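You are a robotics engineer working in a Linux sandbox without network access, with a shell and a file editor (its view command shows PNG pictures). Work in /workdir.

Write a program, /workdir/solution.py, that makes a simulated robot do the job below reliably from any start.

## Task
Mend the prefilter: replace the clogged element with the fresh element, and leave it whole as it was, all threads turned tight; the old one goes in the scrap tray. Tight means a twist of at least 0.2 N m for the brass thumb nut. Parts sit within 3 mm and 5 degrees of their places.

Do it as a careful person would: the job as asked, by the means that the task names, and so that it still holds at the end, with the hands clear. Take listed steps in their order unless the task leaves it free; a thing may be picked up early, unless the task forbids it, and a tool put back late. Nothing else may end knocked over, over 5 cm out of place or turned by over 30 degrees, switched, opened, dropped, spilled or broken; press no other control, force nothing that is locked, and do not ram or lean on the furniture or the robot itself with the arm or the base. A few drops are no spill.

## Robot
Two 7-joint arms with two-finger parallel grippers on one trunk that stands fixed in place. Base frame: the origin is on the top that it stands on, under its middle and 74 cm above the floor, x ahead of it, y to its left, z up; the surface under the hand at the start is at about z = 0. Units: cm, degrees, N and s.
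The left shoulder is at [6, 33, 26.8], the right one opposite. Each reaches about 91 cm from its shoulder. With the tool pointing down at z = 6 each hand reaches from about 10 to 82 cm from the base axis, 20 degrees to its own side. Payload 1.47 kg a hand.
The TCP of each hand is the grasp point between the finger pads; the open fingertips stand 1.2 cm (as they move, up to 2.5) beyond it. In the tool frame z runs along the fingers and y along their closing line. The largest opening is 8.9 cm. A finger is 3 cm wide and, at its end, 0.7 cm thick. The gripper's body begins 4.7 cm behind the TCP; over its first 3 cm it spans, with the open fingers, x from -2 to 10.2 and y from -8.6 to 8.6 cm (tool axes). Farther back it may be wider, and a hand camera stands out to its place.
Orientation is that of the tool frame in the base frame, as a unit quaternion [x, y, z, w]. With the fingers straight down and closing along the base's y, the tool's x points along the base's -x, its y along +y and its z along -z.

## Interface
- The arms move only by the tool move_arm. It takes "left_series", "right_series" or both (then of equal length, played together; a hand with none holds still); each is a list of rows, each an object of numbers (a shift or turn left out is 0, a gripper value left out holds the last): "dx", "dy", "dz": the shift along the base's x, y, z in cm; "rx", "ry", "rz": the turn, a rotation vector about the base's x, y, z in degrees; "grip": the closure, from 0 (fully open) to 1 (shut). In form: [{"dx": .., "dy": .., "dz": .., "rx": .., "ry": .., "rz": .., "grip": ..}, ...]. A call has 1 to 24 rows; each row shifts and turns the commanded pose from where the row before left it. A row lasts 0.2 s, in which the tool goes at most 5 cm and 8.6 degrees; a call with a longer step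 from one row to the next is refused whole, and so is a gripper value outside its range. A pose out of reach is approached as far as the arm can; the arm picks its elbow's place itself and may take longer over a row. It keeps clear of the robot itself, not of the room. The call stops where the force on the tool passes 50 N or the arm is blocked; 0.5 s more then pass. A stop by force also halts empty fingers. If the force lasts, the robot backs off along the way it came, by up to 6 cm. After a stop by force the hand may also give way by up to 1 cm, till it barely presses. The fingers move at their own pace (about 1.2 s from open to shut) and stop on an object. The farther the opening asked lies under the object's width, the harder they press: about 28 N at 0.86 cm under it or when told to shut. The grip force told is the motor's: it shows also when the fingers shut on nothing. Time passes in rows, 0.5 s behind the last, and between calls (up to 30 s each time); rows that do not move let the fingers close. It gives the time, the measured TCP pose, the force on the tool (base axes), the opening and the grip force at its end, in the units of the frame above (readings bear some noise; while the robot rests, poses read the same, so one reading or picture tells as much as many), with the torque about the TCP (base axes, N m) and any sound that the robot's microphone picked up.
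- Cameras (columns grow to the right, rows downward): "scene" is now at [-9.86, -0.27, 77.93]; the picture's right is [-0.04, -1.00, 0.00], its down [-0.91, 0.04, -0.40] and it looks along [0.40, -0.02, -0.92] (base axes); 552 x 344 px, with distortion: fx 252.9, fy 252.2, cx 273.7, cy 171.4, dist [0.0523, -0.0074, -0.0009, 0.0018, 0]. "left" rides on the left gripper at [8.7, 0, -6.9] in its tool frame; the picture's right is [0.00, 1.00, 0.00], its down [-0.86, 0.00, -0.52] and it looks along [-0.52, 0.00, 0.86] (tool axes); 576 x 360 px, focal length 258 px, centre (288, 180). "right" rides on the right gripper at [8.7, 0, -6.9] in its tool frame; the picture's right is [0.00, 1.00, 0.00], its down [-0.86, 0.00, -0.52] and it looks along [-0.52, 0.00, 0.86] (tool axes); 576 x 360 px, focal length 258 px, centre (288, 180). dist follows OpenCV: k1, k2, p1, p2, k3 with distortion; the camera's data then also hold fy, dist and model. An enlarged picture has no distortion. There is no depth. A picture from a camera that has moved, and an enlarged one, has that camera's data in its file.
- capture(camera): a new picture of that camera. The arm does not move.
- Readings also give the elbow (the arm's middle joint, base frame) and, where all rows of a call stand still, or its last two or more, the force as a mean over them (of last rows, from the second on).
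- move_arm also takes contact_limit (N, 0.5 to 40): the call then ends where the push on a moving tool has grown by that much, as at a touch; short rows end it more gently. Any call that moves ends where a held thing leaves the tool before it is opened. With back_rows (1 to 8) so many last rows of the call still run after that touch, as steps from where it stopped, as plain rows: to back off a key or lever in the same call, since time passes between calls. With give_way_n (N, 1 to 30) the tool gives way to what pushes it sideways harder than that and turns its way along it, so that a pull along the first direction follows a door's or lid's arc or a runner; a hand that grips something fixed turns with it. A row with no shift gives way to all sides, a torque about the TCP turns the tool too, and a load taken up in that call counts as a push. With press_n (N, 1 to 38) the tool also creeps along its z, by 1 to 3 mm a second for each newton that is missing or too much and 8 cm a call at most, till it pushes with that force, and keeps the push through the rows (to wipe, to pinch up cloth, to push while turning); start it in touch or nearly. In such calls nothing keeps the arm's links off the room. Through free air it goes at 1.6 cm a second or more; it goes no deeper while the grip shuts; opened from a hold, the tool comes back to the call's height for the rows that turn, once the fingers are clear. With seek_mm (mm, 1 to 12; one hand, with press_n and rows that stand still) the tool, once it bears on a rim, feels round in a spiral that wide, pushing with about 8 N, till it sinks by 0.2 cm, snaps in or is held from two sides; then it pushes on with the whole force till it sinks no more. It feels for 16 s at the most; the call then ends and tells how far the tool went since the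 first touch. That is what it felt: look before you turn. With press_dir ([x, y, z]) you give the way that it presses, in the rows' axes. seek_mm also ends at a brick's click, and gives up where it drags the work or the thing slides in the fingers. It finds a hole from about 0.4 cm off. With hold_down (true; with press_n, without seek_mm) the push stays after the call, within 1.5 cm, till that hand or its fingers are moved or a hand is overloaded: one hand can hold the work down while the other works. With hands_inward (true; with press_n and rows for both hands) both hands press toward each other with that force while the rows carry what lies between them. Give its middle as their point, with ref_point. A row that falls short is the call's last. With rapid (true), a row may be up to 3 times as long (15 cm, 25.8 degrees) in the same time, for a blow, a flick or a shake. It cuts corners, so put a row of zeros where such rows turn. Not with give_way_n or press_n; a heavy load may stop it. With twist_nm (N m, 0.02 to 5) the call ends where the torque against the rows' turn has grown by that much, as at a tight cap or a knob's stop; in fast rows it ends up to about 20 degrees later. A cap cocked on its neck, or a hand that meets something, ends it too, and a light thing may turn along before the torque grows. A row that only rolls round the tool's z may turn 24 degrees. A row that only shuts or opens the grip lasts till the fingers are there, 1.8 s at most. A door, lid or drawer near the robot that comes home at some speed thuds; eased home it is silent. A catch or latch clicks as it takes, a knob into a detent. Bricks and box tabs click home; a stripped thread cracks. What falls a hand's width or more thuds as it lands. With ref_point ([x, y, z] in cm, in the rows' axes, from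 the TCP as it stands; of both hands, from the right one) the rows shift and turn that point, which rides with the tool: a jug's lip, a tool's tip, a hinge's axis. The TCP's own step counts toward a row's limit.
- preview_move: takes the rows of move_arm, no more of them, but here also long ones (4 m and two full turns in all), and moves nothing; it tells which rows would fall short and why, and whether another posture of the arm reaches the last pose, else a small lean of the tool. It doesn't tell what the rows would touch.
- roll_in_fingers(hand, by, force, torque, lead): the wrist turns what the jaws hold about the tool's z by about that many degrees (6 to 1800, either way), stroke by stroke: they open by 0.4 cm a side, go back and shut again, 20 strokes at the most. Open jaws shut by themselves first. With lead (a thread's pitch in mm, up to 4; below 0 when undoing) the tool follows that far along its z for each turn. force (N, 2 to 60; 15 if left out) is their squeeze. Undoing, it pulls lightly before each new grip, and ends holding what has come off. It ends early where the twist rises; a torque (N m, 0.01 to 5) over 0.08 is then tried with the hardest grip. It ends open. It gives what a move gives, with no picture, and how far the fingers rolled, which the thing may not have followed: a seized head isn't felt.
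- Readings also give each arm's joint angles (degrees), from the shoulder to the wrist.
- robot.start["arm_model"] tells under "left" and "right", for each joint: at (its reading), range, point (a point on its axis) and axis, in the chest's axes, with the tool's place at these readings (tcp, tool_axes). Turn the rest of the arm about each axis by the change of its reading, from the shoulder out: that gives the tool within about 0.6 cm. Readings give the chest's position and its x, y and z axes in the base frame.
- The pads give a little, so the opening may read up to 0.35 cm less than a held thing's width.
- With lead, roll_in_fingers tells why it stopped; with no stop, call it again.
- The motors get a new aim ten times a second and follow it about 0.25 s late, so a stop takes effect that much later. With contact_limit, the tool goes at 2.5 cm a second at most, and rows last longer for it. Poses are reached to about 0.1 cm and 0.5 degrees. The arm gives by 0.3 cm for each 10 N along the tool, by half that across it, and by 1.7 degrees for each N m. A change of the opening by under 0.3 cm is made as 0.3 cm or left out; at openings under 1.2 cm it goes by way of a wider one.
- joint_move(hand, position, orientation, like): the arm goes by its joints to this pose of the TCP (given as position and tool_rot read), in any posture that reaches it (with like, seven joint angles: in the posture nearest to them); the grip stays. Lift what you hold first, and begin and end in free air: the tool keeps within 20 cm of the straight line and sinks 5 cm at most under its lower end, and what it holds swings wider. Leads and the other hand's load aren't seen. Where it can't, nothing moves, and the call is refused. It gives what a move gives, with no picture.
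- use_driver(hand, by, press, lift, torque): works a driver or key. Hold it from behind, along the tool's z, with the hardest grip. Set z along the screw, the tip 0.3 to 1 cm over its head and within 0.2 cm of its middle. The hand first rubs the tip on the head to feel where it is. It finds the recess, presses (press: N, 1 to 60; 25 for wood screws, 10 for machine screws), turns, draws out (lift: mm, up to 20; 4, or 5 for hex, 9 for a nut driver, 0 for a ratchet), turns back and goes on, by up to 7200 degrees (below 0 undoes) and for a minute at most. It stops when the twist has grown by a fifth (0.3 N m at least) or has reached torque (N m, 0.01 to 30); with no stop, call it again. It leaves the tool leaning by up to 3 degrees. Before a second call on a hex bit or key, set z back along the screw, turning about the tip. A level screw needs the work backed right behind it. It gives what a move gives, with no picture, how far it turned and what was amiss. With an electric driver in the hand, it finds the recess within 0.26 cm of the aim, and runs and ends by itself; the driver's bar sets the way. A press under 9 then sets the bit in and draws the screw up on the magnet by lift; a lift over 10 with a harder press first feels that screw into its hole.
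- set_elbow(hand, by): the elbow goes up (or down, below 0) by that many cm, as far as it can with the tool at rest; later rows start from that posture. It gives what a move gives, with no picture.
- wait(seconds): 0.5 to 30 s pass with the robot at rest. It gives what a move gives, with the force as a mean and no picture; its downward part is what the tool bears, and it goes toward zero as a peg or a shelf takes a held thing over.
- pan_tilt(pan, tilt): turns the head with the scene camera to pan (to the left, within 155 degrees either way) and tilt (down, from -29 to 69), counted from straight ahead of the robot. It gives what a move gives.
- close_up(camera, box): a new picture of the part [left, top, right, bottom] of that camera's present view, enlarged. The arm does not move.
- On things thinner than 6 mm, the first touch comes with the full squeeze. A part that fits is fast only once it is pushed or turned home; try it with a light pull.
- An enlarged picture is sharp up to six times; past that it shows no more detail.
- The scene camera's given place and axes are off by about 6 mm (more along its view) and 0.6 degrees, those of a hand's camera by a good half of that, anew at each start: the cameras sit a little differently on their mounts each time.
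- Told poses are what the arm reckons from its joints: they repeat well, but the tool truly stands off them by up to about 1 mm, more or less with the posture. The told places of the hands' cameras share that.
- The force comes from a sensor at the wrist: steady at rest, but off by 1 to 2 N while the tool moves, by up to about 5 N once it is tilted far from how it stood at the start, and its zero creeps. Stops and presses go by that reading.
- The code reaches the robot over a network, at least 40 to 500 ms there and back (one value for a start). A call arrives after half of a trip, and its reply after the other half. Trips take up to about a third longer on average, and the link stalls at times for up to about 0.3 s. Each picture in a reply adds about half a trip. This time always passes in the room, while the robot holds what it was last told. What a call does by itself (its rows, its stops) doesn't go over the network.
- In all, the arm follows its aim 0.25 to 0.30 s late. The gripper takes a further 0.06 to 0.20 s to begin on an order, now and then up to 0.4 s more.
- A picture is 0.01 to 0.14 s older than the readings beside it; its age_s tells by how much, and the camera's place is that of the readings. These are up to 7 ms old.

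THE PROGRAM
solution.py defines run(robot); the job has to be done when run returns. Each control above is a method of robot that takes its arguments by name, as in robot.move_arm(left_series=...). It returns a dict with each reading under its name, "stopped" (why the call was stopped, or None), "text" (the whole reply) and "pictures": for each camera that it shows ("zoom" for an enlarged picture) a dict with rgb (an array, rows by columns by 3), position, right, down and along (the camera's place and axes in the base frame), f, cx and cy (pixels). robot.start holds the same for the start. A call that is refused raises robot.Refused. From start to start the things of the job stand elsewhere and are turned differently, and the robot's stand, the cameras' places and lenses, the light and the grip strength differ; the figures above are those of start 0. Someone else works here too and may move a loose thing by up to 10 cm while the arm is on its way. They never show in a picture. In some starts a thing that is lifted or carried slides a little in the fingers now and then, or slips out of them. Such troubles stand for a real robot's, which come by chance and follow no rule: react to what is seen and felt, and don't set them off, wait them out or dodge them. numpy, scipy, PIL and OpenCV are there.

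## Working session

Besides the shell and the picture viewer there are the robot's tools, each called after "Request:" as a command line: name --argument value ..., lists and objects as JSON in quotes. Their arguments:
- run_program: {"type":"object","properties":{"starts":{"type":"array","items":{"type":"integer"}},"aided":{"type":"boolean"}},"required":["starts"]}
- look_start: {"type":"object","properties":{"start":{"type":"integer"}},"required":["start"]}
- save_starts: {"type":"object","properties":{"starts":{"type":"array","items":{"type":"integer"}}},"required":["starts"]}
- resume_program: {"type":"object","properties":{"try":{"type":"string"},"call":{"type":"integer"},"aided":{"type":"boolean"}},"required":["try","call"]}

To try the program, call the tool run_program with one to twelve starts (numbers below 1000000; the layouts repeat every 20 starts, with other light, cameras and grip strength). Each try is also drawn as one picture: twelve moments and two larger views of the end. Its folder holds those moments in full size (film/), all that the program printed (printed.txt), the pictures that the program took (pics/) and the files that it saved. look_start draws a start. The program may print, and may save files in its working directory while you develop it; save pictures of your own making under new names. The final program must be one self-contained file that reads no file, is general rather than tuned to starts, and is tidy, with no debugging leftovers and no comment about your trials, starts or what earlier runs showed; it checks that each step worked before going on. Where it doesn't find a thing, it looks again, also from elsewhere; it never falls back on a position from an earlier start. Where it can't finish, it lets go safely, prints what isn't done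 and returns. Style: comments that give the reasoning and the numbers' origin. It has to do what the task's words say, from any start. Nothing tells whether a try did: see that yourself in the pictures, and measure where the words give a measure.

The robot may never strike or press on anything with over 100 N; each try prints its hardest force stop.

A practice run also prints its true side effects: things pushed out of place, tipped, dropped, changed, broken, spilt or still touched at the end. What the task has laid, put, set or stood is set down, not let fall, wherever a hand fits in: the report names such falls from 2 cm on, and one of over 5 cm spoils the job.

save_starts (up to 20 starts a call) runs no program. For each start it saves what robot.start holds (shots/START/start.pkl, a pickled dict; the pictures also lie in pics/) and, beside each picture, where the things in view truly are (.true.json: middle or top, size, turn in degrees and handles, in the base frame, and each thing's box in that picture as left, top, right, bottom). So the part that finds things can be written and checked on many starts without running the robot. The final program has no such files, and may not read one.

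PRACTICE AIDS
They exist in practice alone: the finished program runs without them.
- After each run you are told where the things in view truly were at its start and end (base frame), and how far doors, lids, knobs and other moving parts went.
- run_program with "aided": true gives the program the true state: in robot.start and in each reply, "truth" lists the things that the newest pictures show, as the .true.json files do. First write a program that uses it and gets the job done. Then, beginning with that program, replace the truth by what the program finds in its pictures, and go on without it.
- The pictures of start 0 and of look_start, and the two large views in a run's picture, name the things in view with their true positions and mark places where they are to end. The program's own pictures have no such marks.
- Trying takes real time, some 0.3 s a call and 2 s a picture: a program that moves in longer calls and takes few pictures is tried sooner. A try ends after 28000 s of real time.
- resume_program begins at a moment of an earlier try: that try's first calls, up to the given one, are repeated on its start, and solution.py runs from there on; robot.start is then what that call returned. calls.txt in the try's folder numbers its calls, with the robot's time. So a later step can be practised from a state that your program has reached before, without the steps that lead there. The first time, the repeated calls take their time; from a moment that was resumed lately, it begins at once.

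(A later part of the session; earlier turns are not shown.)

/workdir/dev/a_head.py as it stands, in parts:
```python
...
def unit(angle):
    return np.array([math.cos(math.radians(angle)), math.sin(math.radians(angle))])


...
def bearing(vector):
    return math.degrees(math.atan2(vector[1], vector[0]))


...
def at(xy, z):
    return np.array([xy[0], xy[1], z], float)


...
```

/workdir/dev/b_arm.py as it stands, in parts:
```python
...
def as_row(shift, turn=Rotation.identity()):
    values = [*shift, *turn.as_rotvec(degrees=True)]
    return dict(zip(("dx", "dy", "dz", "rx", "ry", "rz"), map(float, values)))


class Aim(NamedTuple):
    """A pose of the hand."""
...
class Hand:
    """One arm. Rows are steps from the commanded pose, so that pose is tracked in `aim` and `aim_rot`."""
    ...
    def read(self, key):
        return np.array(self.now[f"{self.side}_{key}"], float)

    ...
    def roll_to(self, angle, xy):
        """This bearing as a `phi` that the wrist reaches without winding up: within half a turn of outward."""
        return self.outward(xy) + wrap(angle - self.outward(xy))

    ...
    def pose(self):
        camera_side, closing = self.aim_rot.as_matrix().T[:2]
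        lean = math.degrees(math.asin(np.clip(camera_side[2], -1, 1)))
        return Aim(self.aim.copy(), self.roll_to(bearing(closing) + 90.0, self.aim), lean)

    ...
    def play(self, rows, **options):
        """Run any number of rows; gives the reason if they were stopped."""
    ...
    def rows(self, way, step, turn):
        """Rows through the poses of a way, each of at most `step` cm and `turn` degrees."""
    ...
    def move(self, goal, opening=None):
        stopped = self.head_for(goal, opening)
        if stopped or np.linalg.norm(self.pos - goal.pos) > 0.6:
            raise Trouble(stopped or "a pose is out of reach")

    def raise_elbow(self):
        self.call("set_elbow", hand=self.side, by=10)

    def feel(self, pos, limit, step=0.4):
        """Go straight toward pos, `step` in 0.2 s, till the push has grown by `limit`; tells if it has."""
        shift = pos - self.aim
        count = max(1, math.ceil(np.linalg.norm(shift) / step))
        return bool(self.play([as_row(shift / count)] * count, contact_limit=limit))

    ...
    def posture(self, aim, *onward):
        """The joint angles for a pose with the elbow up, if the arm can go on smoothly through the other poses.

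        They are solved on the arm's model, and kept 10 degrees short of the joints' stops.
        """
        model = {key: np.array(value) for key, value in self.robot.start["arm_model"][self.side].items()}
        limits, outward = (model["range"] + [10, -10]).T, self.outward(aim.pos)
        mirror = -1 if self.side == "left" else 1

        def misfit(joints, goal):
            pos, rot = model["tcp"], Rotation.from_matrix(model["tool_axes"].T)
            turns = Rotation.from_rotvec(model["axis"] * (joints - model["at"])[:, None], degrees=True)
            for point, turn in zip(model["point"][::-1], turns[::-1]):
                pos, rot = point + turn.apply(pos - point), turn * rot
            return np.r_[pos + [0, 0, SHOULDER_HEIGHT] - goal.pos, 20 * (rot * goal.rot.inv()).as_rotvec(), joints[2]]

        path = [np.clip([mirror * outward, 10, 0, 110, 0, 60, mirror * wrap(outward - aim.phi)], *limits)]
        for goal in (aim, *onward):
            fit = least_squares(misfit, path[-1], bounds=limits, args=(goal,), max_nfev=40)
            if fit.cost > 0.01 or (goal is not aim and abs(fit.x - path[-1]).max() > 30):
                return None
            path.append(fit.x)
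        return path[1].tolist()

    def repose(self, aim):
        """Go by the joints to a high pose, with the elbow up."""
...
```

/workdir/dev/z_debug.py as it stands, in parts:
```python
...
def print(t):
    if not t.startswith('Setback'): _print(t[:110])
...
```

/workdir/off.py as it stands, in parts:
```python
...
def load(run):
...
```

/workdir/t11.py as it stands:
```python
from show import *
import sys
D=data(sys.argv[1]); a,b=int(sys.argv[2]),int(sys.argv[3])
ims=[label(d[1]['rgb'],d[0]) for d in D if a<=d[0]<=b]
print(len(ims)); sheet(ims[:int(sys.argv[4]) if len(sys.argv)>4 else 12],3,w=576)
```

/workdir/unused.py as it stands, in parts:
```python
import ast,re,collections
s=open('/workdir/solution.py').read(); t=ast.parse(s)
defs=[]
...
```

```bash
cd /workdir && python3 sm.py 043 1300
```

```text
== 043_start210  532 1105.1 The filter is mended.
||p | p | G p | G p ex+21 | ex+31 G i ex+5 ex+6 ex+6 ex-11!(37,-11,4.2,t3) | ex+34 G i ex+6 ex+9 ex+5 | ex+32 G i | ex+28 G i ||ex+21 |
== 043_start211  519  963.4 The filter is mended.
||p | p | G p | G p <198  gap 10.58> ex+23 | ex+29 G i ex+13 | ex+42 G i | ex+32 G i | ex+32 G i ||<504  gap 11.36> <505  gap 11.36> <506  gap 11.36> ex+22 | <508  gap 11.36> <510  gap 10.39> <511  gap 10.39> <512  gap 10.51> <513  gap 10.96>
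== 043_start212  959 1527.3 Not done: fit the cover; fit the first nut; fit the second nut; tighte
||ex-100!(23,7,0.9,t0) ex+10!(12,1,4.3,t50) ex+7!(12,1,4.5,t38) g p+3.3 | p | G p | G <206  gap 11.04> p+1.0 ex+23 | ex-100!(12,2,2.5,t0) ex-17!(38,27,5.1,t1) ex-17!(27,13,6.8,t0) ex-100!(21,-10,2.5,t0) ex-13!(5,-6,3.7,t12) ex-14!(28,25,2.5,t70 e0.7 t0) ex-18!(28,10,5.6,t90) ex-100!(9,6,2.5,t0) ex-10!(1,25,3.5,t0) ex-100!(23,-19,2.5,t0) ex-26!(4,-15,2.8,t12) [403 the fresh element is not in sight] ex-100!(12,2,2.5,t0) ex+8!(27,25,2.7,t26 e0.8 t0) ex+28 G i ex+11 | ex+18 [485 the cover is no longer where it was seen] ex+12 ex+17 [507 the cover is no longer where it was seen] ex+9 ex-20!(38,26,5.4,t37) ex+17 [552 the cover is no longer where it was seen] ex+12 ex+18 g pL ex+23 [615 the cover is no longer where it was seen] ex+10 ex+23 [641 the cover is no longer where it was seen] ex+9 ex-16!(40,23,5.2,t0) ex+23 [686 the cover is no longer where it was seen] ex+12 ex+24 [712 the cover is no longer where it was seen] ex+10 ex-16!(40,23,5.1,t0) ex+23 g pL ex+23 [793 the cover is no longer where it was seen] ex+9 ex-16!(40,23,4.9,t-3) ex+24 [837 the cover is no longer where it was seen] ex+11 ex+23 [863 the cover is no longer where it was seen] ex+11 ex+23 [889 the cover is no longer where it was seen] ex+12 ex+24 g pL ex+23 [953 the cover is no longer where it was seen]
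== 043_start213  581 1070.2 The filter is mended.
||p | p | G p | G p ex+22 | ex+28 G i ex+12 | ex+39 G i | ex+30 G i | ex+31 G i ||ex+23 |
== 043_start214 1113 2244.8 The filter is mended.
||ex-100!(28,2,0.9,t0) ex+28t180 g77 p | p | G p | G p ex+22 | ex+30 G i ex+14 | ex+30 [282 the cover is no longer where it was seen] ex+12 ex-23!(34,10,5.0,t55) ex+14t90 [319 something is in the fingers' way] ex+13 ex+14t90 g p ex+23t90 g90 p ex+38 G <414 stopped in row 4 (right hand): the held thing left the tool; the> ex-19!(38,-22,3.6,t185) ex+13t90 [442 the place is out of reach] ex+16t90 [455 the place is out of reach] ex+7t90 ex-12!(25,8,4.5,t90) ex+8t90 ex+7t90 [496 the place is out of reach] ex+9t90 ex-16!(22,9,4.5,t90) [524 the place is out of reach] ex+8t90 ex-11!(23,7,1.4,t90) [561 the place is out of reach] ex+10t90 g <584 e stopped (right hand): the force on the tool passed its limit a> p ex+13 ex+18t90 g90 ex+3!(37,-1,3.6,t125 e1.3 t90) ex+16t90 g p ex+13 ex+25t90 g90 ex+6!(42,-14,3.7,t186 e2.0 t130) ex+24t130 g p ex+13 ex+16t130 g40 p ex+24t90 g90 p ex+38 G i ex+15 | ex+21t90 g p ex+17t90 g90 p ex+31 G i | ex+32 G i i i i ||ex+22 |
== 043_start215  501 1034.7 The filter is mended.
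||p | p | G p | G p ex+20 | ex+24 G i ex+14 | ex+40 G i | ex+31 G i | ex+31 G i ||ex+21 |
== 043_start216  461  785.4 Not done: take the first nut off; take the second nut off; take the co
||ex-100!(25,-3,0.9,t0) <106  gap 10.89> <107  gap 10.89> <108  gap 9.89> <109  gap 9.81> [109 the elbow is too near the wall] <110  gap 9.81> <112  gap 9.18> <113  gap 9.16> <114  gap 10.17> <115  gap 11.30> ex-100!(25,-3,0.9,t0) ex+21 [153 something is in the fingers' way] <174  gap 11.23> <175  gap 11.28> ex+21 <178  gap 11.16> [184 something is in the fingers' way] <207  gap 10.66> <208  gap 10.68> ex+20 <211  gap 10.00> <212  gap 9.96> <213  gap 11.16> [226 something is in the fingers' way] ex+20 [254 something is in the fingers' way] ex+20 <277  gap 11.30> <278  gap 11.36> <279  gap 10.95> <280  gap 11.50> [294 something is in the fingers' way] ex+21 <316  gap 10.51> <317  gap 10.51> <318  gap 9.04> <318 the right forearm leant on something, up to 36 N> <319  gap 9.04> [319 the elbow is too near the wall] <320  gap 9.04> <320 the right forearm lean ...... e right forearm leant on something, up to 47 N> <323  gap 9.46> <323 the right forearm leant on something, up to 34 N> <324  gap 10.69> <325  gap 11.42> ex+20 [350 something is in the fingers' way] <372  gap 11.43> ex+21 <375  gap 10.32> <376  gap 10.32> <377  gap 10.38> <378  gap 10.46> <379  gap 10.86> [391 something is in the fingers' way] ex+20 [419 something is in the fingers' way] ex+21 [451 something is in the fingers' way]
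== 043_start217  516  926.2 The filter is mended.
||p | p | G p | G p ex+22 | ex+28 G i ex+14 | ex+28 G i | ex+30 [258 the first nut is no longer where it was seen] ex-100!(34,-7,0.9,t0) ex+31 G i i i | ex+32 G i ||ex+22 |
== 043_start218  514 1026.5 The filter is mended.
||p | p | G p | G p ex+22 | ex+30 G i i i ex+13 | ex+39 G i | ex+32 G i | ex+31 G i ||ex+23 |
== 043_start219  797 1513.4 The filter is mended.
||<72 stopped in row 8 (right hand): the held thing left the tool; the> [83 the fingers missed the nut] ex-27!(26,7,10.0,t50) ex+30!(17,4,0.8,t180) g77 p+0.6 | ex-100!(38,14,0.9,t0) ex+29t50 g50 <195 stopped in row 4 (right hand): the held thing left the tool; the> ex-100!(19,6,0.9,t0) ex+30t180 g77 ex-100!(14,12,0.9,t0) ex+24t90 g <277 stopped in row 7 (right hand): the held thing left the tool; the> ex+23t90 g p | G p | G p ex+22 | ex+21 G i ex+13 | ex+35 G i | ex-100!(18,6,1.3,t90) ex+24t90 [460 something is in the fingers' way] <464  (17.41 -7.40 36.90) (62.90 60.40 16.20 23.40 0.60 126.90 27.30)> <464 right hand out of reach, approached as far as the arm can: row 5> ex+24t90 g p ex+17t90 g p ex+18t90 g90 p ex+31 G i | ex+22t90 g90 p ex+33 G i ||ex+23 |
== 043_start220  600 1141.9 The filter is mended.
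||p | p | G p | G <172  gap 10.88> <173  gap 10.87> <174  gap 10.87> p ex+21 | ex+26 G i i i ex+13 | ex+32 G i | ex+32 [306 the first nut is no longer where it was seen] ex-100!(29,-5,0.9,t0) ex+31 G i | ex+31 G i ||<584  gap 11.23> <585  gap 11.31> <586  gap 10.81> <587  gap 10.81> ex+22 | <589  gap 10.81> <591  gap 10.23> <592  gap 10.24> <593  gap 10.03> <594  gap 10.79>
== 043_start221  507  899.8 The filter is mended.
||p | p | G p | G p ex+22 | ex+28 G i ex+13 | ex+36 G i | ex+31 G i i i i | ex+31 G i ||ex+22 |
```

View /workdir/runs/043_start216/film.png

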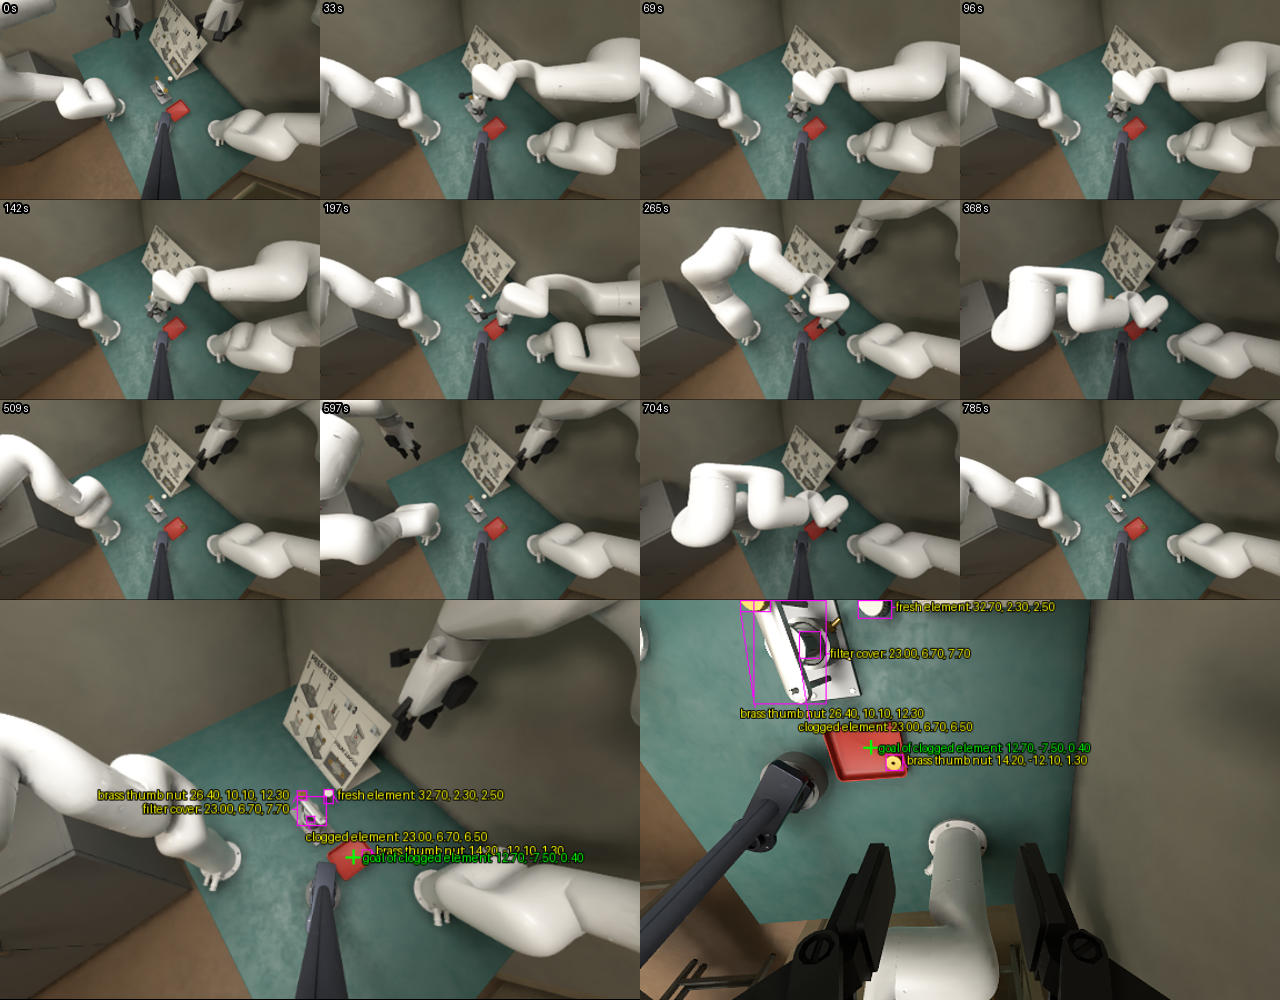

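```bash
cd /workdir && grep -vE "guesses|repose|elbow low" runs/043_start212/log.txt | awk '$1<=490' | grep -vE "go_over" | cut -c1-260 | head -70
```

```text
   3    7.6 DONE move the left arm away
   8   15.0 leaflet [52.10 0.30 -138.90]
  30   41.8 studs ([23.22 6.83] [30.00 13.60]) 0.01 10 [-0.06 -0.22 -0.18 0.12 -0.04 -0.20] 9.58
  30   41.8 leaflet [51.70 1.10 -138.90]
  36   49.9 tray ([17.30 -11.40] 45.00)
  37   49.9 survey [26.61 10.22] 44.91 ([17.30 -11.40] 0.40 0.00 [6.50 5.00] 45.00) [12.45 1.70 2.50 0.00 0.00 0.00] [-0.55 0.82 0.00]
  37   49.9 DONE find the filter, the tray and the fresh element
  72  159.8 unscrewed 14 0.00 2.56
  74  162.0 TROUBLE it slipped out of the fingers
  81  168.5 examine first nut right -1.00 [23.15 6.86 0.90 0.00 0.00 0.00] (TRUE (23.10 6.90 12.90) -50.00 0) ()
  97  186.9 examine first nut right 0.10 [11.77 0.94 4.27 43.61 50.00 0.00] (TRUE (23.10 6.90 12.90) -50.00 0) ((0.08 55) (0.03 0) (-0.11 50))
 103  192.6 examine first nut right 0.07 [11.97 1.20 4.52 16.39 38.25 0.00] (TRUE (23.10 6.90 12.90) -50.00 0) ((0.04 50) (0.03 50) (0.01 45) (-0.02 50) (-0.19 50) (-0.21 0) (-0.21 50))
 103  192.6   grips ((5.67 53 0 0) (6.02 38 0 0) (6.08 68 0 0) (6.20 -97 0 0))
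 109  207.2 grip first nut 3.13 [0.20 0.10 0.60] False 0 [74.00 -4.00 6.00 154.00 1.00 30.00 -55.00]
 116  224.0 put_down first nut right [28.00 25.50 1.12] 3.26 0.25 0 [69.00 41.00 -0.00 87.00 0.00 52.00 -0.00] 1.68
 118  228.1 DONE take the first nut off
 153  332.7 unscrewed 14 0.00 2.56
 158  345.9 put_down second nut right [41.50 15.00 0.90] -0.05 45.00 0.00 [53.00 39.00 1.00 96.00 -1.00 45.00 -44.00] 0.43
 163  355.2 DONE take the second nut off
 163  355.2   grips ((0.54 -20 0.00 0.00))
 173  367.9 grip cover 2.79 [-0.10 0.40 1.30] True 0.00 [64.00 9.00 1.00 124.00 -0.00 47.00 20.00]
 179  382.8 put_down cover right [35.50 22.50 3.70] 0.08 0.00 0.00 [62.00 39.00 1.00 84.00 -0.00 56.00 0.00] 2.84
 181  386.9 DONE take the cover off
 181  386.9   grips ((1.81 -5 0.00 0.00) (1.82 10 0.00 0.00) (1.84 -20 0.00 0.00) (1.87 -35 0.00 0.00))
 193  403.2 grip clogged element 3.15 [0.30 -1.00 0.40] True 0.00 [61.00 14.00 4.00 125.00 -1.00 42.00 6.00]
 198  409.3 tray ([17.45 -11.45] 45.00)
 206  418.9    ! elbow     gap 11.04
 209  427.6 put_down clogged element right [17.45 -11.45 2.90] 0.97 75.00 0.00 [66.00 -26.00 -5.00 173.00 -4.00 32.00 -72.00] 0.27
 218  438.3 tray ([17.55 -11.45] 45.00)
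 230  450.9 examine clogged element right 0.23 [17.50 -11.30 2.85 -5.79 -1.35 0.00] (TRUE (17.50 -11.30 2.90) -56.00 0) ((0.23 0) (-0.12 73) (-0.15 76) (-0.16 96) (-0.17 83) (-0.21 82) (-0.26 96))
 230  450.9 DONE put the clogged element in the tray
 238  460.2 examine fresh element right -1.00 [12.45 1.70 2.50 0.00 0.00 0.00] (TRUE (28.10 25.40 2.50) -32.00 0) ()
 257  479.5 examine fresh element right -0.17 [37.58 26.63 5.08 7.14 1.35 0.00] (TRUE (28.10 25.40 2.50) -32.00 0) ((-0.27 84) (-0.27 90))
 264  487.8 examine fresh element right -0.17 [26.89 12.82 6.75 -2.90 0.00 0.00] (TRUE (28.10 25.40 2.50) -32.00 0) ((-0.17 91) (-0.18 90) (-0.18 90) (-0.18 0) (-0.26 90) (-0.28 90) (-0.29 90))
 276  502.7 examine fresh element right -1.00 [20.95 -9.95 2.50 0.00 0.00 0.00] (TRUE (28.10 25.40 2.50) -32.00 0) ()
 284  511.3 examine fresh element right -0.13 [4.72 -5.55 3.70 11.58 11.58 0.00] (TRUE (28.10 25.40 2.50) -32.00 0) ((-0.25 90) (-0.27 90) (-0.31 87))
 300  531.8 examine fresh element right -0.14 [27.87 24.76 2.50 141.29 69.73 0.00] (TRUE (28.10 25.40 2.50) -32.00 0) ((-0.21 90))
 314  547.1 examine fresh element right -0.18 [27.51 10.29 5.60 79.65 90.00 0.00] (TRUE (28.10 25.40 2.50) -32.00 0) ((-0.19 0) (-0.21 87) (-0.21 0) (-0.23 90) (-0.27 90) (-0.27 90) (-0.29 90))
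 324  559.1 examine fresh element right -1.00 [8.90 6.15 2.50 0.00 0.00 0.00] (TRUE (28.10 25.40 2.50) -32.00 0) ()
 325  559.1    ? preview right hand would fall short: row 2, 3, 4, 5, 6 (row 2: the arm would meet the other arm; short by 1.9 cm and 4.0 degrees; another posture of the arm reaches the last pose)
 333  569.0 examine fresh element right -0.10 [1.42 25.18 3.48 7.14 0.00 0.00] (TRUE (28.10 25.40 2.50) -32.00 0) ((-0.15 0) (-0.24 84))
 346  585.5 examine fresh element right -1.00 [23.20 -18.80 2.50 0.00 0.00 0.00] (TRUE (28.10 25.40 2.50) -32.00 0) ()
 354  593.1 examine fresh element right -0.26 [3.65 -15.39 2.80 -5.79 11.58 0.00] (TRUE (28.10 25.40 2.50) -32.00 0) ((-0.29 90) (-0.30 91) (-0.32 90))
 403  663.6 TROUBLE the fresh element is not in sight
 417  684.6 examine fresh element right -1.00 [12.45 1.70 2.50 0.00 0.00 0.00] (TRUE (28.10 25.40 2.50) -32.00 0) ()
 436  705.3 examine fresh element right 0.08 [27.33 25.45 2.74 352.21 25.52 0.00] (TRUE (28.10 25.40 2.50) -32.00 0) ((0.07 26) (0.04 23) (-0.01 28) (-0.10 40) (-0.23 90))
 442  713.8 examine fresh element right 0.28 [28.26 25.29 2.44 291.90 -0.54 0.00] (TRUE (28.10 25.40 2.50) -32.00 0) ((0.05 28) (0.05 23) (0.04 27) (0.01 26) (-0.16 87))
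 442  713.8   grips ((3.25 88 0.00 0.00) (3.26 -92 0.00 0.00) (3.29 -2 0.00 0.00) (3.38 -77 0.00 0.00))
 448  727.3 centred fresh element [28.26 25.29 5.00] (([28.20 25.38] 0.76 False))
 455  737.4 grip fresh element 3.13 [0.20 -0.80 0.60] True 0.00 [55.00 44.00 19.00 87.00 -16.00 52.00 -78.00]
 463  754.7 insert fresh element (0 0) True 0.03 [0.20 -0.30 0.70]
 473  767.8 examine fresh element right 0.11 [26.61 10.15 6.51 -1.35 0.00 0.00] (TRUE (26.60 10.30 6.50) -128.00 0) ((0.11 0) (-0.11 73) (-0.17 84) (-0.18 90) (-0.21 76) (-0.23 39) (-0.30 90))
 473  767.8 DONE fit the fresh element
 480  778.0 examine cover right 0.18 [35.50 22.66 3.63 151.50 0.00 0.00] (TRUE (35.40 22.70 3.70) -118.00 0) ((0.17 0) (-0.01 131) (-0.02 125) (-0.05 106) (-0.09 96) (-0.11 184) (-0.22 93))
 480  778.0   grips ((0.00 -1 0.00 0.00))
 485  787.0 centred cover [35.50 22.66 7.40] (([37.75 26.82] 0.89 False))
 485  787.0 TROUBLE the cover is no longer where it was seen
```

View /workdir/runs/043_start212/film.png

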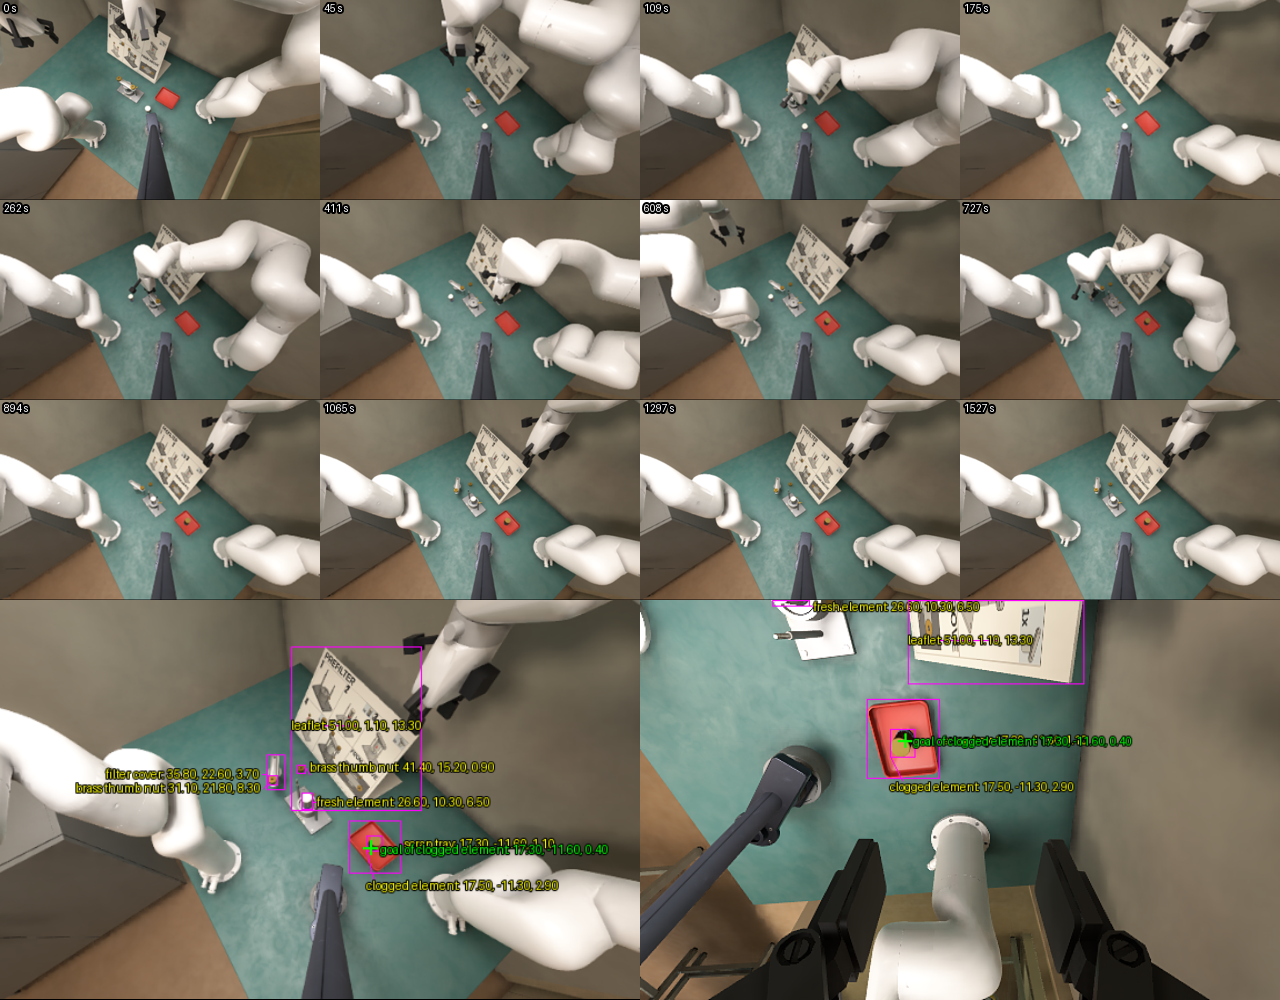

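```bash
cd /workdir && grep -vE "guesses|elbow low" runs/043_start216/log.txt | awk '($1>=68 && $1<=156) || ($1>=310 && $1<=326)' | cut -c1-200; echo; grep -vE "guesses|elbow low" runs/043_start220/log.txt | awk '$1>=570' | cut -c1-160
```

```text
  75  158.6 unscrewed 14 0.00 2.52
  76  158.6 go_over 0 ([28.00 -7.50 2.75] 79.21 0.01) z 17.60 2
  78  163.1    ! move_arm heard: thud | stopped in row 7 (right hand): the held thing left the tool; the commanded pose is now the measured one
  78  163.1 TROUBLE it slipped out of the fingers
  80  164.6 go_over 0 ([23.63 0.42 17.30] 107.00 0.00) z 17.30 2
  83  166.0 go_over 0 ([28.70 -4.31 17.30] -13.00 0.00) z 17.30 2
  86  171.0 examine first nut right -1.00 [24.80 -3.41 0.90 0.00 0.00 0.00] (TRUE (26.40 10.10 12.30) -135.00 0) ()
  90  176.8 repose ([30.00 -14.00 42.00] 38.37 0.00) [38.00 -30.00 0.00 113.00 0.00 97.00 0.00] [39.00 -30.00 -0.00 113.00 -0.00 97.00 0.00] [-2.00 -39.00 55.00]
  93  176.8 go_over 0 ([18.34 -12.81 17.30] -13.00 0.00) z 17.30 2
  97  181.9 go_over 0 ([13.27 -8.09 17.30] 107.00 0.00) z 17.30 2
 106  192.8    ! elbow     gap 10.89
 107  193.8    ! elbow     gap 10.89
 108  194.9    ! elbow     gap 9.89
 109  195.9    ! elbow     gap 9.81
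 109  195.9 TROUBLE the elbow is too near the wall
 110  197.2    ! elbow     gap 9.81
 112  198.5    ! elbow     gap 9.18
 113  199.5    ! elbow     gap 9.16
 114  200.6    ! elbow     gap 10.17
 115  201.7    ! elbow     gap 11.30
 119  206.5 repose ([30.00 -14.00 42.00] 38.37 0.00) [38.00 -30.00 0.00 113.00 0.00 97.00 0.00] [37.00 -30.00 1.00 113.00 0.00 97.00 -1.00] [-2.00 -39.00 55.00]
 120  206.5 go_over 0 ([28.78 -3.83 17.30] -6.00 0.00) z 17.30 2
 123  209.4 go_over 0 ([23.17 0.24 17.30] 114.00 0.00) z 17.30 2
 126  214.6 examine first nut right -1.00 [24.80 -3.41 0.90 0.00 0.00 0.00] (TRUE (26.40 10.10 12.30) -135.00 0) ()
 131  221.8 repose ([30.00 -14.00 42.00] 38.37 0.00) [38.00 -30.00 0.00 113.00 0.00 97.00 0.00] [36.00 -30.00 2.00 113.00 1.00 97.00 -1.00] [-2.00 -39.00 55.00]
 134  221.8 go_over 0 ([14.18 -7.91 17.30] 94.00 0.00) z 17.30 2
 137  225.7 go_over 0 ([18.05 -13.65 17.30] -26.00 0.00) z 17.30 2
 142  232.9 examine first nut right 0.21 [14.18 -12.01 1.40 0.00 0.00 0.00] (TRUE (14.20 -12.00 1.30) -95.00 0) ((0.20 0) (0.14 31) (0.13 28) (0.11 50) (0.10 45) (0.08 37) (0.04 140))
 146  240.6 repose ([30.00 -14.00 42.00] 38.37 0.00) [38.00 -30.00 0.00 113.00 0.00 97.00 0.00] [38.00 -30.00 0.00 113.00 0.00 97.00 0.00] [-2.00 -39.00 55.00]
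 147  242.4 repose ([11.00 82.00 32.00] 85.00 0.00) [-84.00 3.00 -0.00 99.00 -0.00 79.00 1.00] [-93.00 3.00 10.00 99.00 -0.00 79.00 1.00] [7.00 40.00 56.00]
 148  245.4 repose ([36.00 48.00 36.00] 27.00 0.00) [-27.00 -27.00 -0.00 121.00 -0.00 86.00 0.00] [-26.00 -27.00 -1.00 121.00 -0.00 86.00 1.00] [-2.00 29.00 55.00]
 148  245.4   grips ((3.08 -55 0.00 0.00) (3.09 35 0.00 0.00) (3.24 -25 0.00 0.00) (3.28 20 0.00 0.00))
 149  245.4 go_over 0 ([14.18 -12.01 2.75] -135.00 0.00) z 17.30 2
 153  260.5 TROUBLE something is in the fingers' way
 310  521.9 examine first nut right 0.21 [14.23 -11.99 1.25 -10.93 0.00 0.00] (TRUE (14.30 -11.90 1.30) -95.00 0) ((0.20 0) (0.13 37) (0.13 34) (0.10 50) (0.10 50) (0.08 42) (0.06 143))
 310  521.9   grips ((5.12 55 0 0) (5.14 25 -25 0) (5.20 40 -25 0) (5.32 100 -25 0))
 311  521.9 go_over 0 ([13.67 -11.16 2.65] 124.07 0) z 17.30 2
 316  530.0    ! elbow     gap 10.51
 317  531.0    ! elbow     gap 10.51
 318  532.1    ! elbow     gap 9.04
 318  532.1    ! move_arm the right forearm leant on something, up to 36 N
 319  533.0    ! elbow     gap 9.04
 319  533.0 TROUBLE the elbow is too near the wall
 320  534.1    ! elbow     gap 9.04
 320  534.1    ! move_arm the right forearm leant on something, up to 8 N
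 322  535.4    ! elbow     gap 8.89
 322  535.4    ! move_arm the right forearm leant on something, up to 47 N
 323  536.5    ! elbow     gap 9.46
 323  536.5    ! move_arm the right forearm leant on something, up to 34 N
 324  537.5    ! elbow     gap 10.69
 325  538.6    ! elbow     gap 11.42

 572 1106.3 tray ([17.45 -11.55] 45.00)
 573 1106.3 go_over 0 ([21.42 -11.60 18.14] 0.00 0.00) z 18.14 2
 577 1110.8 go_over 0 ([15.42 -8.14 18.14] 120.00 0.00) z 18.14 2
 584 1121.4    ! elbow     gap 11.23
 585 1122.6    ! elbow     gap 11.31
 586 1123.6    ! elbow     gap 10.81
 587 1124.8    ! elbow     gap 10.81
 588 1124.8 examine clogged element right 0.22 [17.41 -11.48 2.92 4.44 0.00 0.00] (TRUE (17.40 -11.50 2.90) -58.00 0) ((0.22 0) (-0.12 180) (-0.17 96) (-0.17 83
 588 1124.8 DONE see that the clogged element is still in the tray
 589 1128.6    ! elbow     gap 10.81
 591 1130.3    ! elbow     gap 10.23
 592 1131.4    ! elbow     gap 10.24
 593 1132.7    ! elbow     gap 10.03
 594 1134.0    ! elbow     gap 10.79
 600 1141.9 repose ([30.00 -14.00 42.00] 38.37 0.00) [38.00 -30.00 -0.00 113.00 -0.00 97.00 -0.00] [37.00 -30.00 1.00 113.00 0.00 97.00 -1.00] [-2.00 -39.00 55.
```

```bash
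cd /workdir && grep -E "examine (fresh|cover)|insert" runs/043_start210/log.txt | cut -c1-220; python3 - <<'EOF'
import re
L=[l for l in open('/workdir/runs/043_start210/log.txt') if 'examine' in l and ('fresh' in l or 'cover' in l)]
print([l.split()[0] for l in L])
EOF
cat off.py
```

```text
 188  467.4 examine fresh element right 0.31 [11.25 10.15 2.50 11.58 0.00 0.00] (TRUE (11.30 10.20 2.50) 146.00 0) ((0.31 0) (-0.07 67) (-0.09 177) (-0.09 177) (-0.14 87) (-0.14 84) (-0.15 86))
 207  507.4 insert fresh element (0 0) True 0.05 [-0.30 0.00 0.90]
 218  524.4 examine fresh element right 0.05 [33.54 17.26 6.65 5.79 0.00 0.00] (TRUE (33.60 17.30 6.50) 119.00 0) ((0.05 0) (-0.18 90) (-0.19 84) (-0.22 84) (-0.22 90) (-0.23 78) (-0.24 76))
 234  550.5 examine fresh element right 0.06 [33.59 17.17 6.50 11.58 0.00 0.00] (TRUE (33.60 17.30 6.50) 119.00 0) ((0.06 0) (-0.15 73) (-0.17 0) (-0.18 91) (-0.21 91) (-0.24 78) (-0.26 90))
 242  561.5 examine fresh element right 0.06 [33.56 17.25 6.61 0.00 0.00 0.00] (TRUE (33.60 17.30 6.50) 119.00 0) ((0.05 0) (-0.18 81) (-0.18 87) (-0.21 87) (-0.21 80) (-0.24 84) (-0.24 90))
 250  574.0 examine fresh element right -0.11 [37.21 -11.15 4.15 2.90 2.90 0.00] (TRUE (33.60 17.30 6.50) 119.00 0) ((-0.15 0) (-0.19 90) (-0.22 90) (-0.26 90))
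 258  586.3 examine cover right 0.34 [37.09 -11.95 3.77 79.87 -0.54 0.00] (TRUE (37.10 -11.90 3.70) 169.00 0) ((0.33 -3) (0.33 6) (-0.06 131) (-0.08 183) (-0.08 92) (-0.10 130) (-0.12 130))
 282  633.4 insert cover (0 0) True 0.53 [-0.60 0.20 -1.30]
 292  647.7 examine cover right 0.06 [33.59 17.32 7.70 134.27 0.00 0.00] (TRUE (33.70 17.40 7.70) -135.00 0) ((0.06 0) (0.05 2) (0.05 1) (0.02 24) (0.01 17) (0.00 22) (-0.00 19))
 308  676.3 examine cover right 0.09 [33.61 17.49 7.78 134.35 0.00 0.00] (TRUE (33.70 17.40 7.70) -135.00 0) ((0.09 2) (0.07 1) (0.06 7) (0.04 15) (0.03 25) (0.03 25) (0.01 21))
 316  690.6 examine cover right 0.05 [33.58 17.42 7.80 134.27 -1.16 0.00] (TRUE (33.70 17.40 7.70) -135.00 0) ((0.05 5) (0.04 1) (0.03 2) (0.01 25) (0.01 22) (-0.01 15) (-0.02 20))
 338  736.0 insert first nut (0 0) True 0.67 [-0.40 0.10 0.90]
 400  871.0 insert second nut (0 0) True 0.63 [-0.60 0.20 0.90]
['188', '218', '234', '242', '250', '258', '292', '308', '316']
"""offline Finder from a run's data"""
import numpy as np, re
from show import data
np.set_printoptions(suppress=True,precision=2,linewidth=200)
def load(run):
    src=''.join(open('/workdir/dev/'+f).read() for f in ['a_head.py','b_arm.py','c_see.py','d_table.py','e_job.py'])
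    g={'LOG':lambda *a:None,'TRUTH':lambda *a:None}; exec(src,g)
    D=data(run); log=open(f'/workdir/runs/{run}/log.txt').read()
    nums=lambda s:np.array([float(x) for x in re.findall(r'-?\d+\.\d+',s)])
    st=nums([l for l in log.split('\n') if ' studs ' in l][0].split('studs')[1])[:4].reshape(2,2)
    sv=nums([l for l in log.split('\n') if ' survey ' in l][0].split('survey')[1])
    F=g['Finder'].__new__(g['Finder']); F.table=T=g['Table'](); F.attempt=1; F.studs=list(st); F.things=[]
    v=g['View'](D[0][1],T.screens); T.chart(v.placed(v.origin+sv[-3:],v.axes)); T.note_filter(F.studs)
    def views(call): return [g['View'](d[1],T.screens) for d in D if d[0]<=call][-2:]
    return g,F,views
```

```bash
cd /workdir && python3 t11.py 043_start210 205 292 12; cat show.py; sed -n 1,60p ev2.py
```

```text
17
import pickle,sys,numpy as np,cv2
def sheet(ims,cols,out='pics/m.png',w=None):
    if w: ims=[cv2.resize(i,(w,int(i.shape[0]*w/i.shape[1])),interpolation=cv2.INTER_AREA if i.shape[1]>w else cv2.INTER_CUBIC) for i in ims]
    h=max(i.shape[0] for i in ims); w=max(i.shape[1] for i in ims)
    W=np.zeros((h*((len(ims)+cols-1)//cols),w*cols,3),np.uint8)
    for k,i in enumerate(ims):
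        if i.ndim==2: i=np.dstack([i]*3)
        W[h*(k//cols):h*(k//cols)+i.shape[0],w*(k%cols):w*(k%cols)+i.shape[1]]=i
    cv2.imwrite(out,W[...,::-1])
def label(i,t):
    i=np.ascontiguousarray(np.uint8(i).copy()); cv2.putText(i,str(t),(3,13),0,.45,(255,255,0),1); return i
def data(run):
    D=pickle.load(open(f'/workdir/runs/{run}/data.pkl','rb'))
    for d in D: d[1]['rgb']=cv2.imdecode(d[1]['rgb'],1)[...,::-1]
    return D
def load():
    g={}
    for f in 'a_head b_arm c_see d_table e_job'.split(): exec(open(f'/workdir/dev/{f}.py').read(),g)
    np.set_printoptions(suppress=True,precision=2,linewidth=200)
    g['LOG']=lambda *a:None; g['TRUTH']=lambda *a:None
    return {k:v for k,v in g.items() if not k.startswith('__')}
from ev import *
def cross(a):
    i,name=a; o=S[i]; keep=o['name']; o['name']=name
    r=one(i); o['name']=keep; return r
if __name__=='__main__':
  for name in sys.argv[1:]:
    idx=[];seen={}
    for i,o in enumerate(S):
        if key(o['name'])==key(name) or 'tray' not in o['st'] or not o['truth']: continue
        k=(o['run'],tuple(np.round(np.array(o['lead'][:2])/4)))
        seen[k]=seen.get(k,0)+1
        if seen[k]<=1: idx.append(i)
    idx=idx[::2]
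    with mp.Pool(2) as P: R=P.map(cross,[(i,name) for i in idx],chunksize=4)
    print(name,len(idx))
    for r in sorted([r for r in R if r[3]>1.5],key=lambda r:-r[1])[:6]: o=S[r[0]]; print(f"  junk {r[0]} {o['run']} {o['call']} {o['name']} {r[1]:.2f}",r[2].round(1),r[4] and (r[4]['centre'],r[4]['tilt']))
```

View /workdir/pics/m.png

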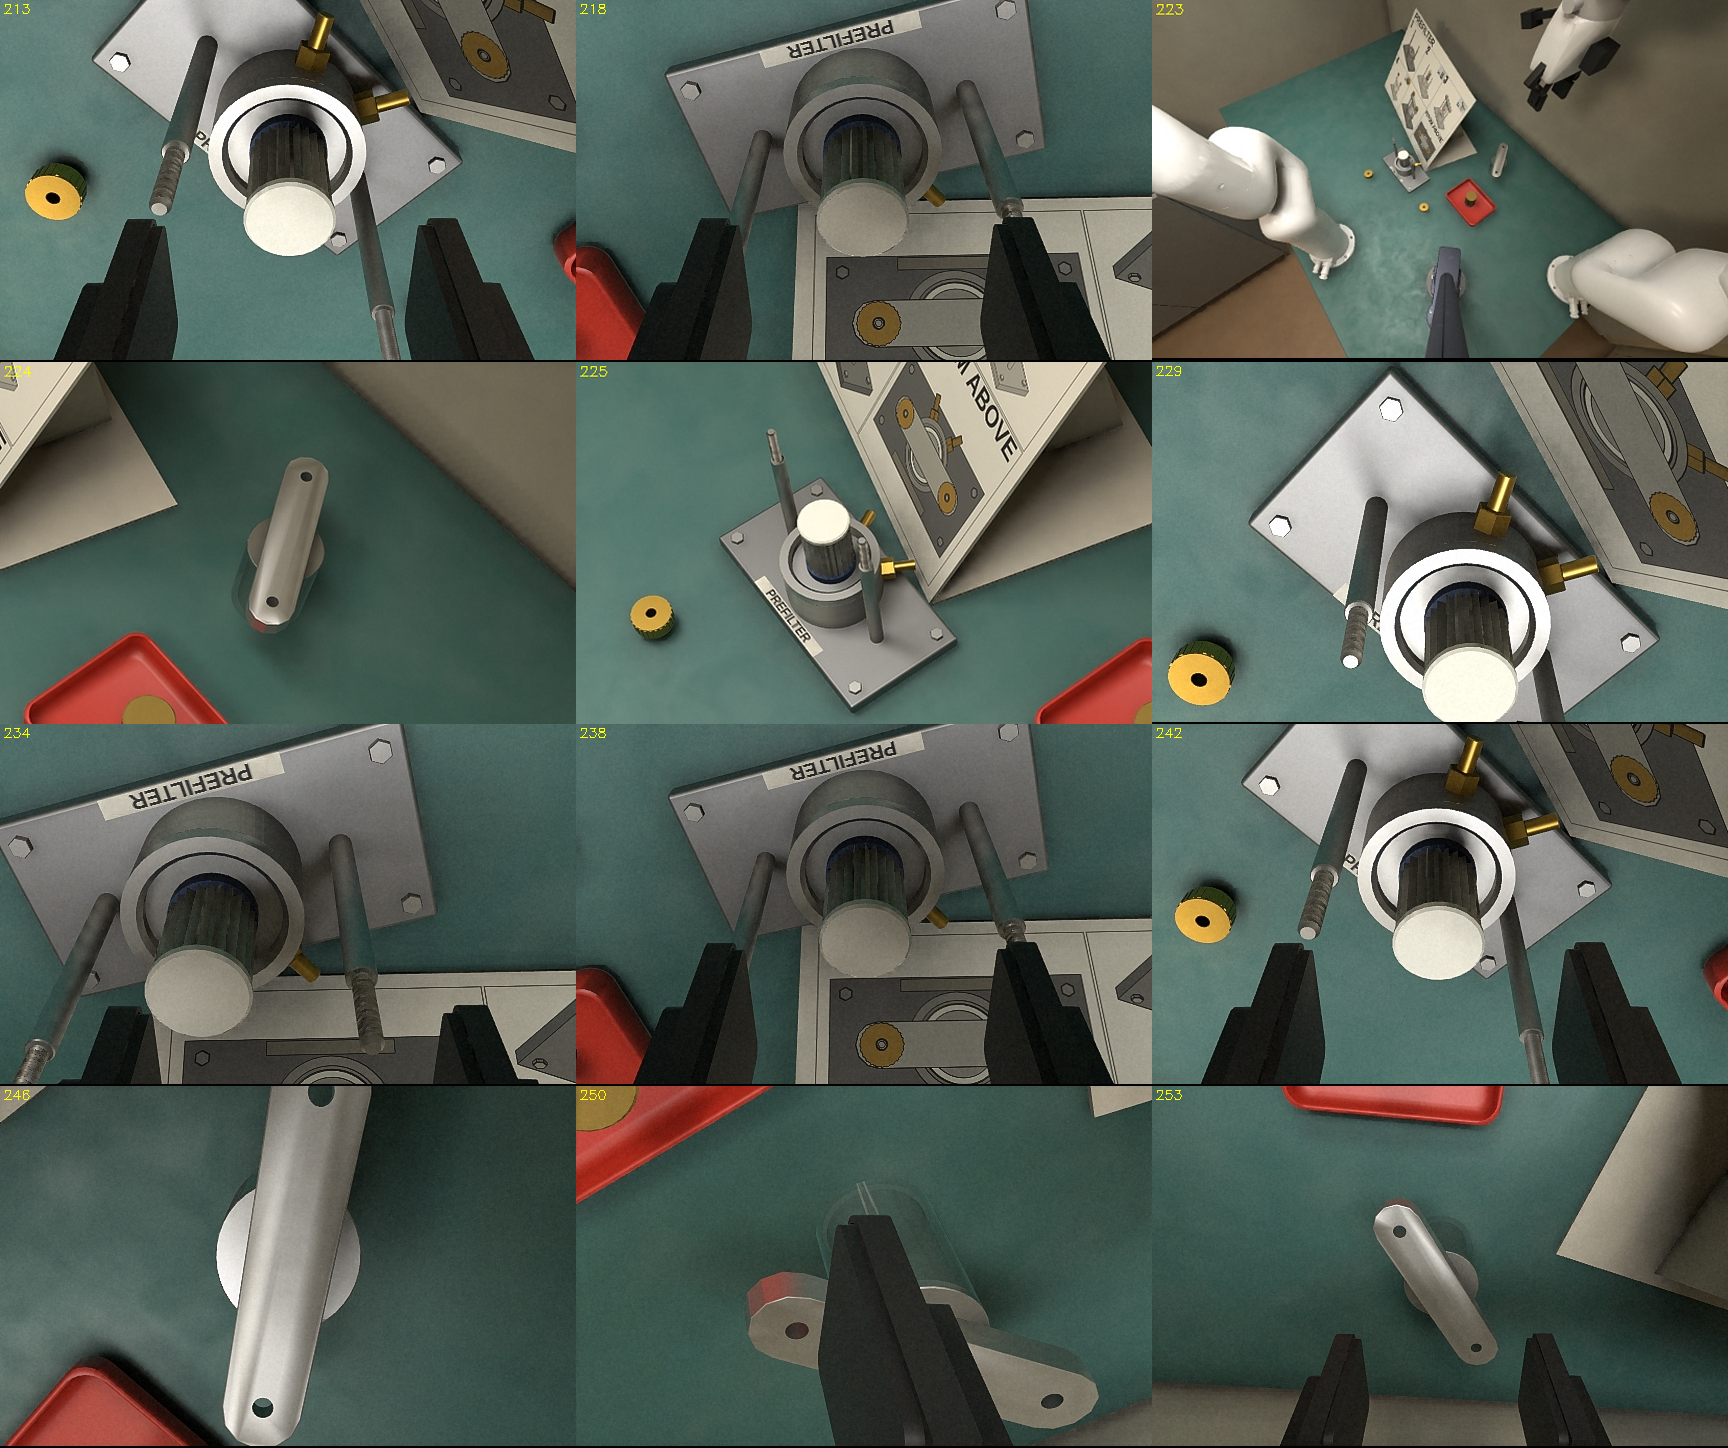

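```bash
cd /workdir && cat > dev/p6.py <<'EOF'
import pickle
def LOG(*a): pass
def run(robot):
    np.set_printoptions(suppress=True, precision=1)
    print([k for k in robot.start if not k.startswith(("left","right"))])
    h = Hand(robot, "right", lambda p: (72 - (p[0] - p[1])) / 1.414 - 1.5)
    def say(t): print(t, h.pos, h.joints, h.read("elbow"), round(h.elbow_gap, 1))
    say("start"); h.raise_elbow(); say("raised")
    if "arm_model" not in robot.start: robot.start["arm_model"] = MODEL
    print(np.array(h.posture(h.pose)))
    t = h.now["time"]; h.repose(h.pose); say("reposed"); print(h.now["time"] - t)
    h.play(h.rows([h.pose._replace(phi=0.0)], 3, 7.5)); say("rolled back")
    h.play(h.rows([h.pose._replace(phi=120.0)], 3, 7.5)); say("rolled on")
EOF
python3 - <<'EOF'
import pickle
S=pickle.load(open('/workdir/shots/109/start.pkl','rb'))
open('/workdir/solution.py','w').write(open('/workdir/dev/a_head.py').read()+open('/workdir/dev/b_arm.py').read()+'\nMODEL='+repr(S['arm_model'])+'\n'+open('/workdir/dev/p6.py').read())
EOF
```

```text
(no output)
```

Request:
resume_program --try "043_start220" --call 587 --aided true

```text
start 220: the program ran to its end; ended at 1136 s after 4 calls; force stops 0; side effects: none; picture: runs/044_start220/film.png
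truly, at the start (base frame, cm): fresh element middle [31.3, 3.0, 2.5], turned 113.0 degrees; filter cover middle [26.5, 10.2, 7.7], turned -135.0 degrees; brass thumb nut middle [29.9, 13.6, 12.3], turned -135.0 degrees; brass thumb nut middle [23.1, 6.9, 12.3], turned -135.0 degrees; clogged element middle [26.5, 10.2, 6.5], turned -135.0 degrees; scrap top [17.3, -11.7, 0.4], turned -135.0 degrees; scrap tray middle [17.3, -11.7, 1.1], turned -135.0 degrees
truly, at the end (base frame, cm): fresh element middle [26.5, 10.2, 6.5], turned -144.0 degrees; filter cover middle [26.5, 10.3, 7.7], turned -135.0 degrees; brass thumb nut middle [29.9, 13.6, 12.3], turned 13.0 degrees; brass thumb nut middle [23.1, 6.9, 12.3], turned -75.0 degrees; clogged element middle [17.4, -11.5, 2.9], turned -58.0 degrees; scrap top [17.3, -11.7, 0.4], turned -135.0 degrees; scrap tray middle [17.3, -11.7, 1.1], turned -135.0 degrees
['stopped', 'text', 'time', 'chest position', 'chest axes', 'head pan, tilt', 'truth', 'pictures', 'arm_model']
start [15.2 -8.1 18.2] [ 84.1 -40.9 -13.6 158.5 -10.2  62.1 -40.8] [  5.7 -48.4  52.3] 11.2
raised [15.2 -8.1 18.2] [ 84.1 -40.9 -13.6 158.5 -10.2  62.1 -40.8] [  5.7 -48.4  52.3] 11.2
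[ 69.7 -39.8  -0.  158.7  -0.1  61.2 -49.7]
reposed [15.2 -8.1 18.2] [ 68.9 -39.8   0.8 158.7   0.4  61.3 -50.1] [  0.6 -46.7  52.7] 16.0
1.3999999999998636
rolled back [15.2 -8.1 18.2] [ 41.5 -44.   26.  157.9  19.9  64.6  52.1] [ -8.2 -42.5  51.2] 25.2
rolled on [15.2 -8.1 18.2] [ 68.3 -39.8   1.6 158.7   0.9  61.2 -50.9] [  0.4 -46.6  52.7] 16.2
```

```bash
cd /workdir && cat > dev/p7.py <<'EOF'
def LOG(*a): pass
def run(robot):
    np.set_printoptions(suppress=True, precision=2)
    h = Hand(robot, "left", lambda p: 50.0)
    def say(t): print(t, h.pos, h.force, h.now["stopped"], [l for l in h.now["text"].split("\n") if not l.startswith(("left","right","chest","head","time"))])
    def truth():
        r = robot.capture(camera="left")
        print([(t["name"][:9], t.get("centre"), t["yaw"], t.get("tilt")) for t in r["truth"] if ("nut" in t["name"] and t["centre"][2] < 5) or "tray" in t["name"]])
    xy = np.array([14.18, -12.01]); d = unit(bearing(np.array([12.7, -6.8]) - xy))
    phi = h.roll_to(bearing(-d), xy)
    h.move(Aim(at(xy + 0.8 * d, 36), phi), 0.0)
    h.move(Aim(at(xy + 0.8 * d, 12), phi)); truth()
    h.feel(at(h.aim, 5.7), 8, 2.0); say("low")
    h.feel(at(h.aim, 3.5), 2.0, 0.2); say("touch")
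    h.play([as_row(at(0.3 * d, 0))] * 10, press_n=PRESS); say("dragged")
    h.feel(at(h.aim, 12), 10, 2.0); truth()
PRESS = 3
EOF
cat dev/a_head.py dev/b_arm.py dev/p7.py > solution.py
```

```text
(no output)
```

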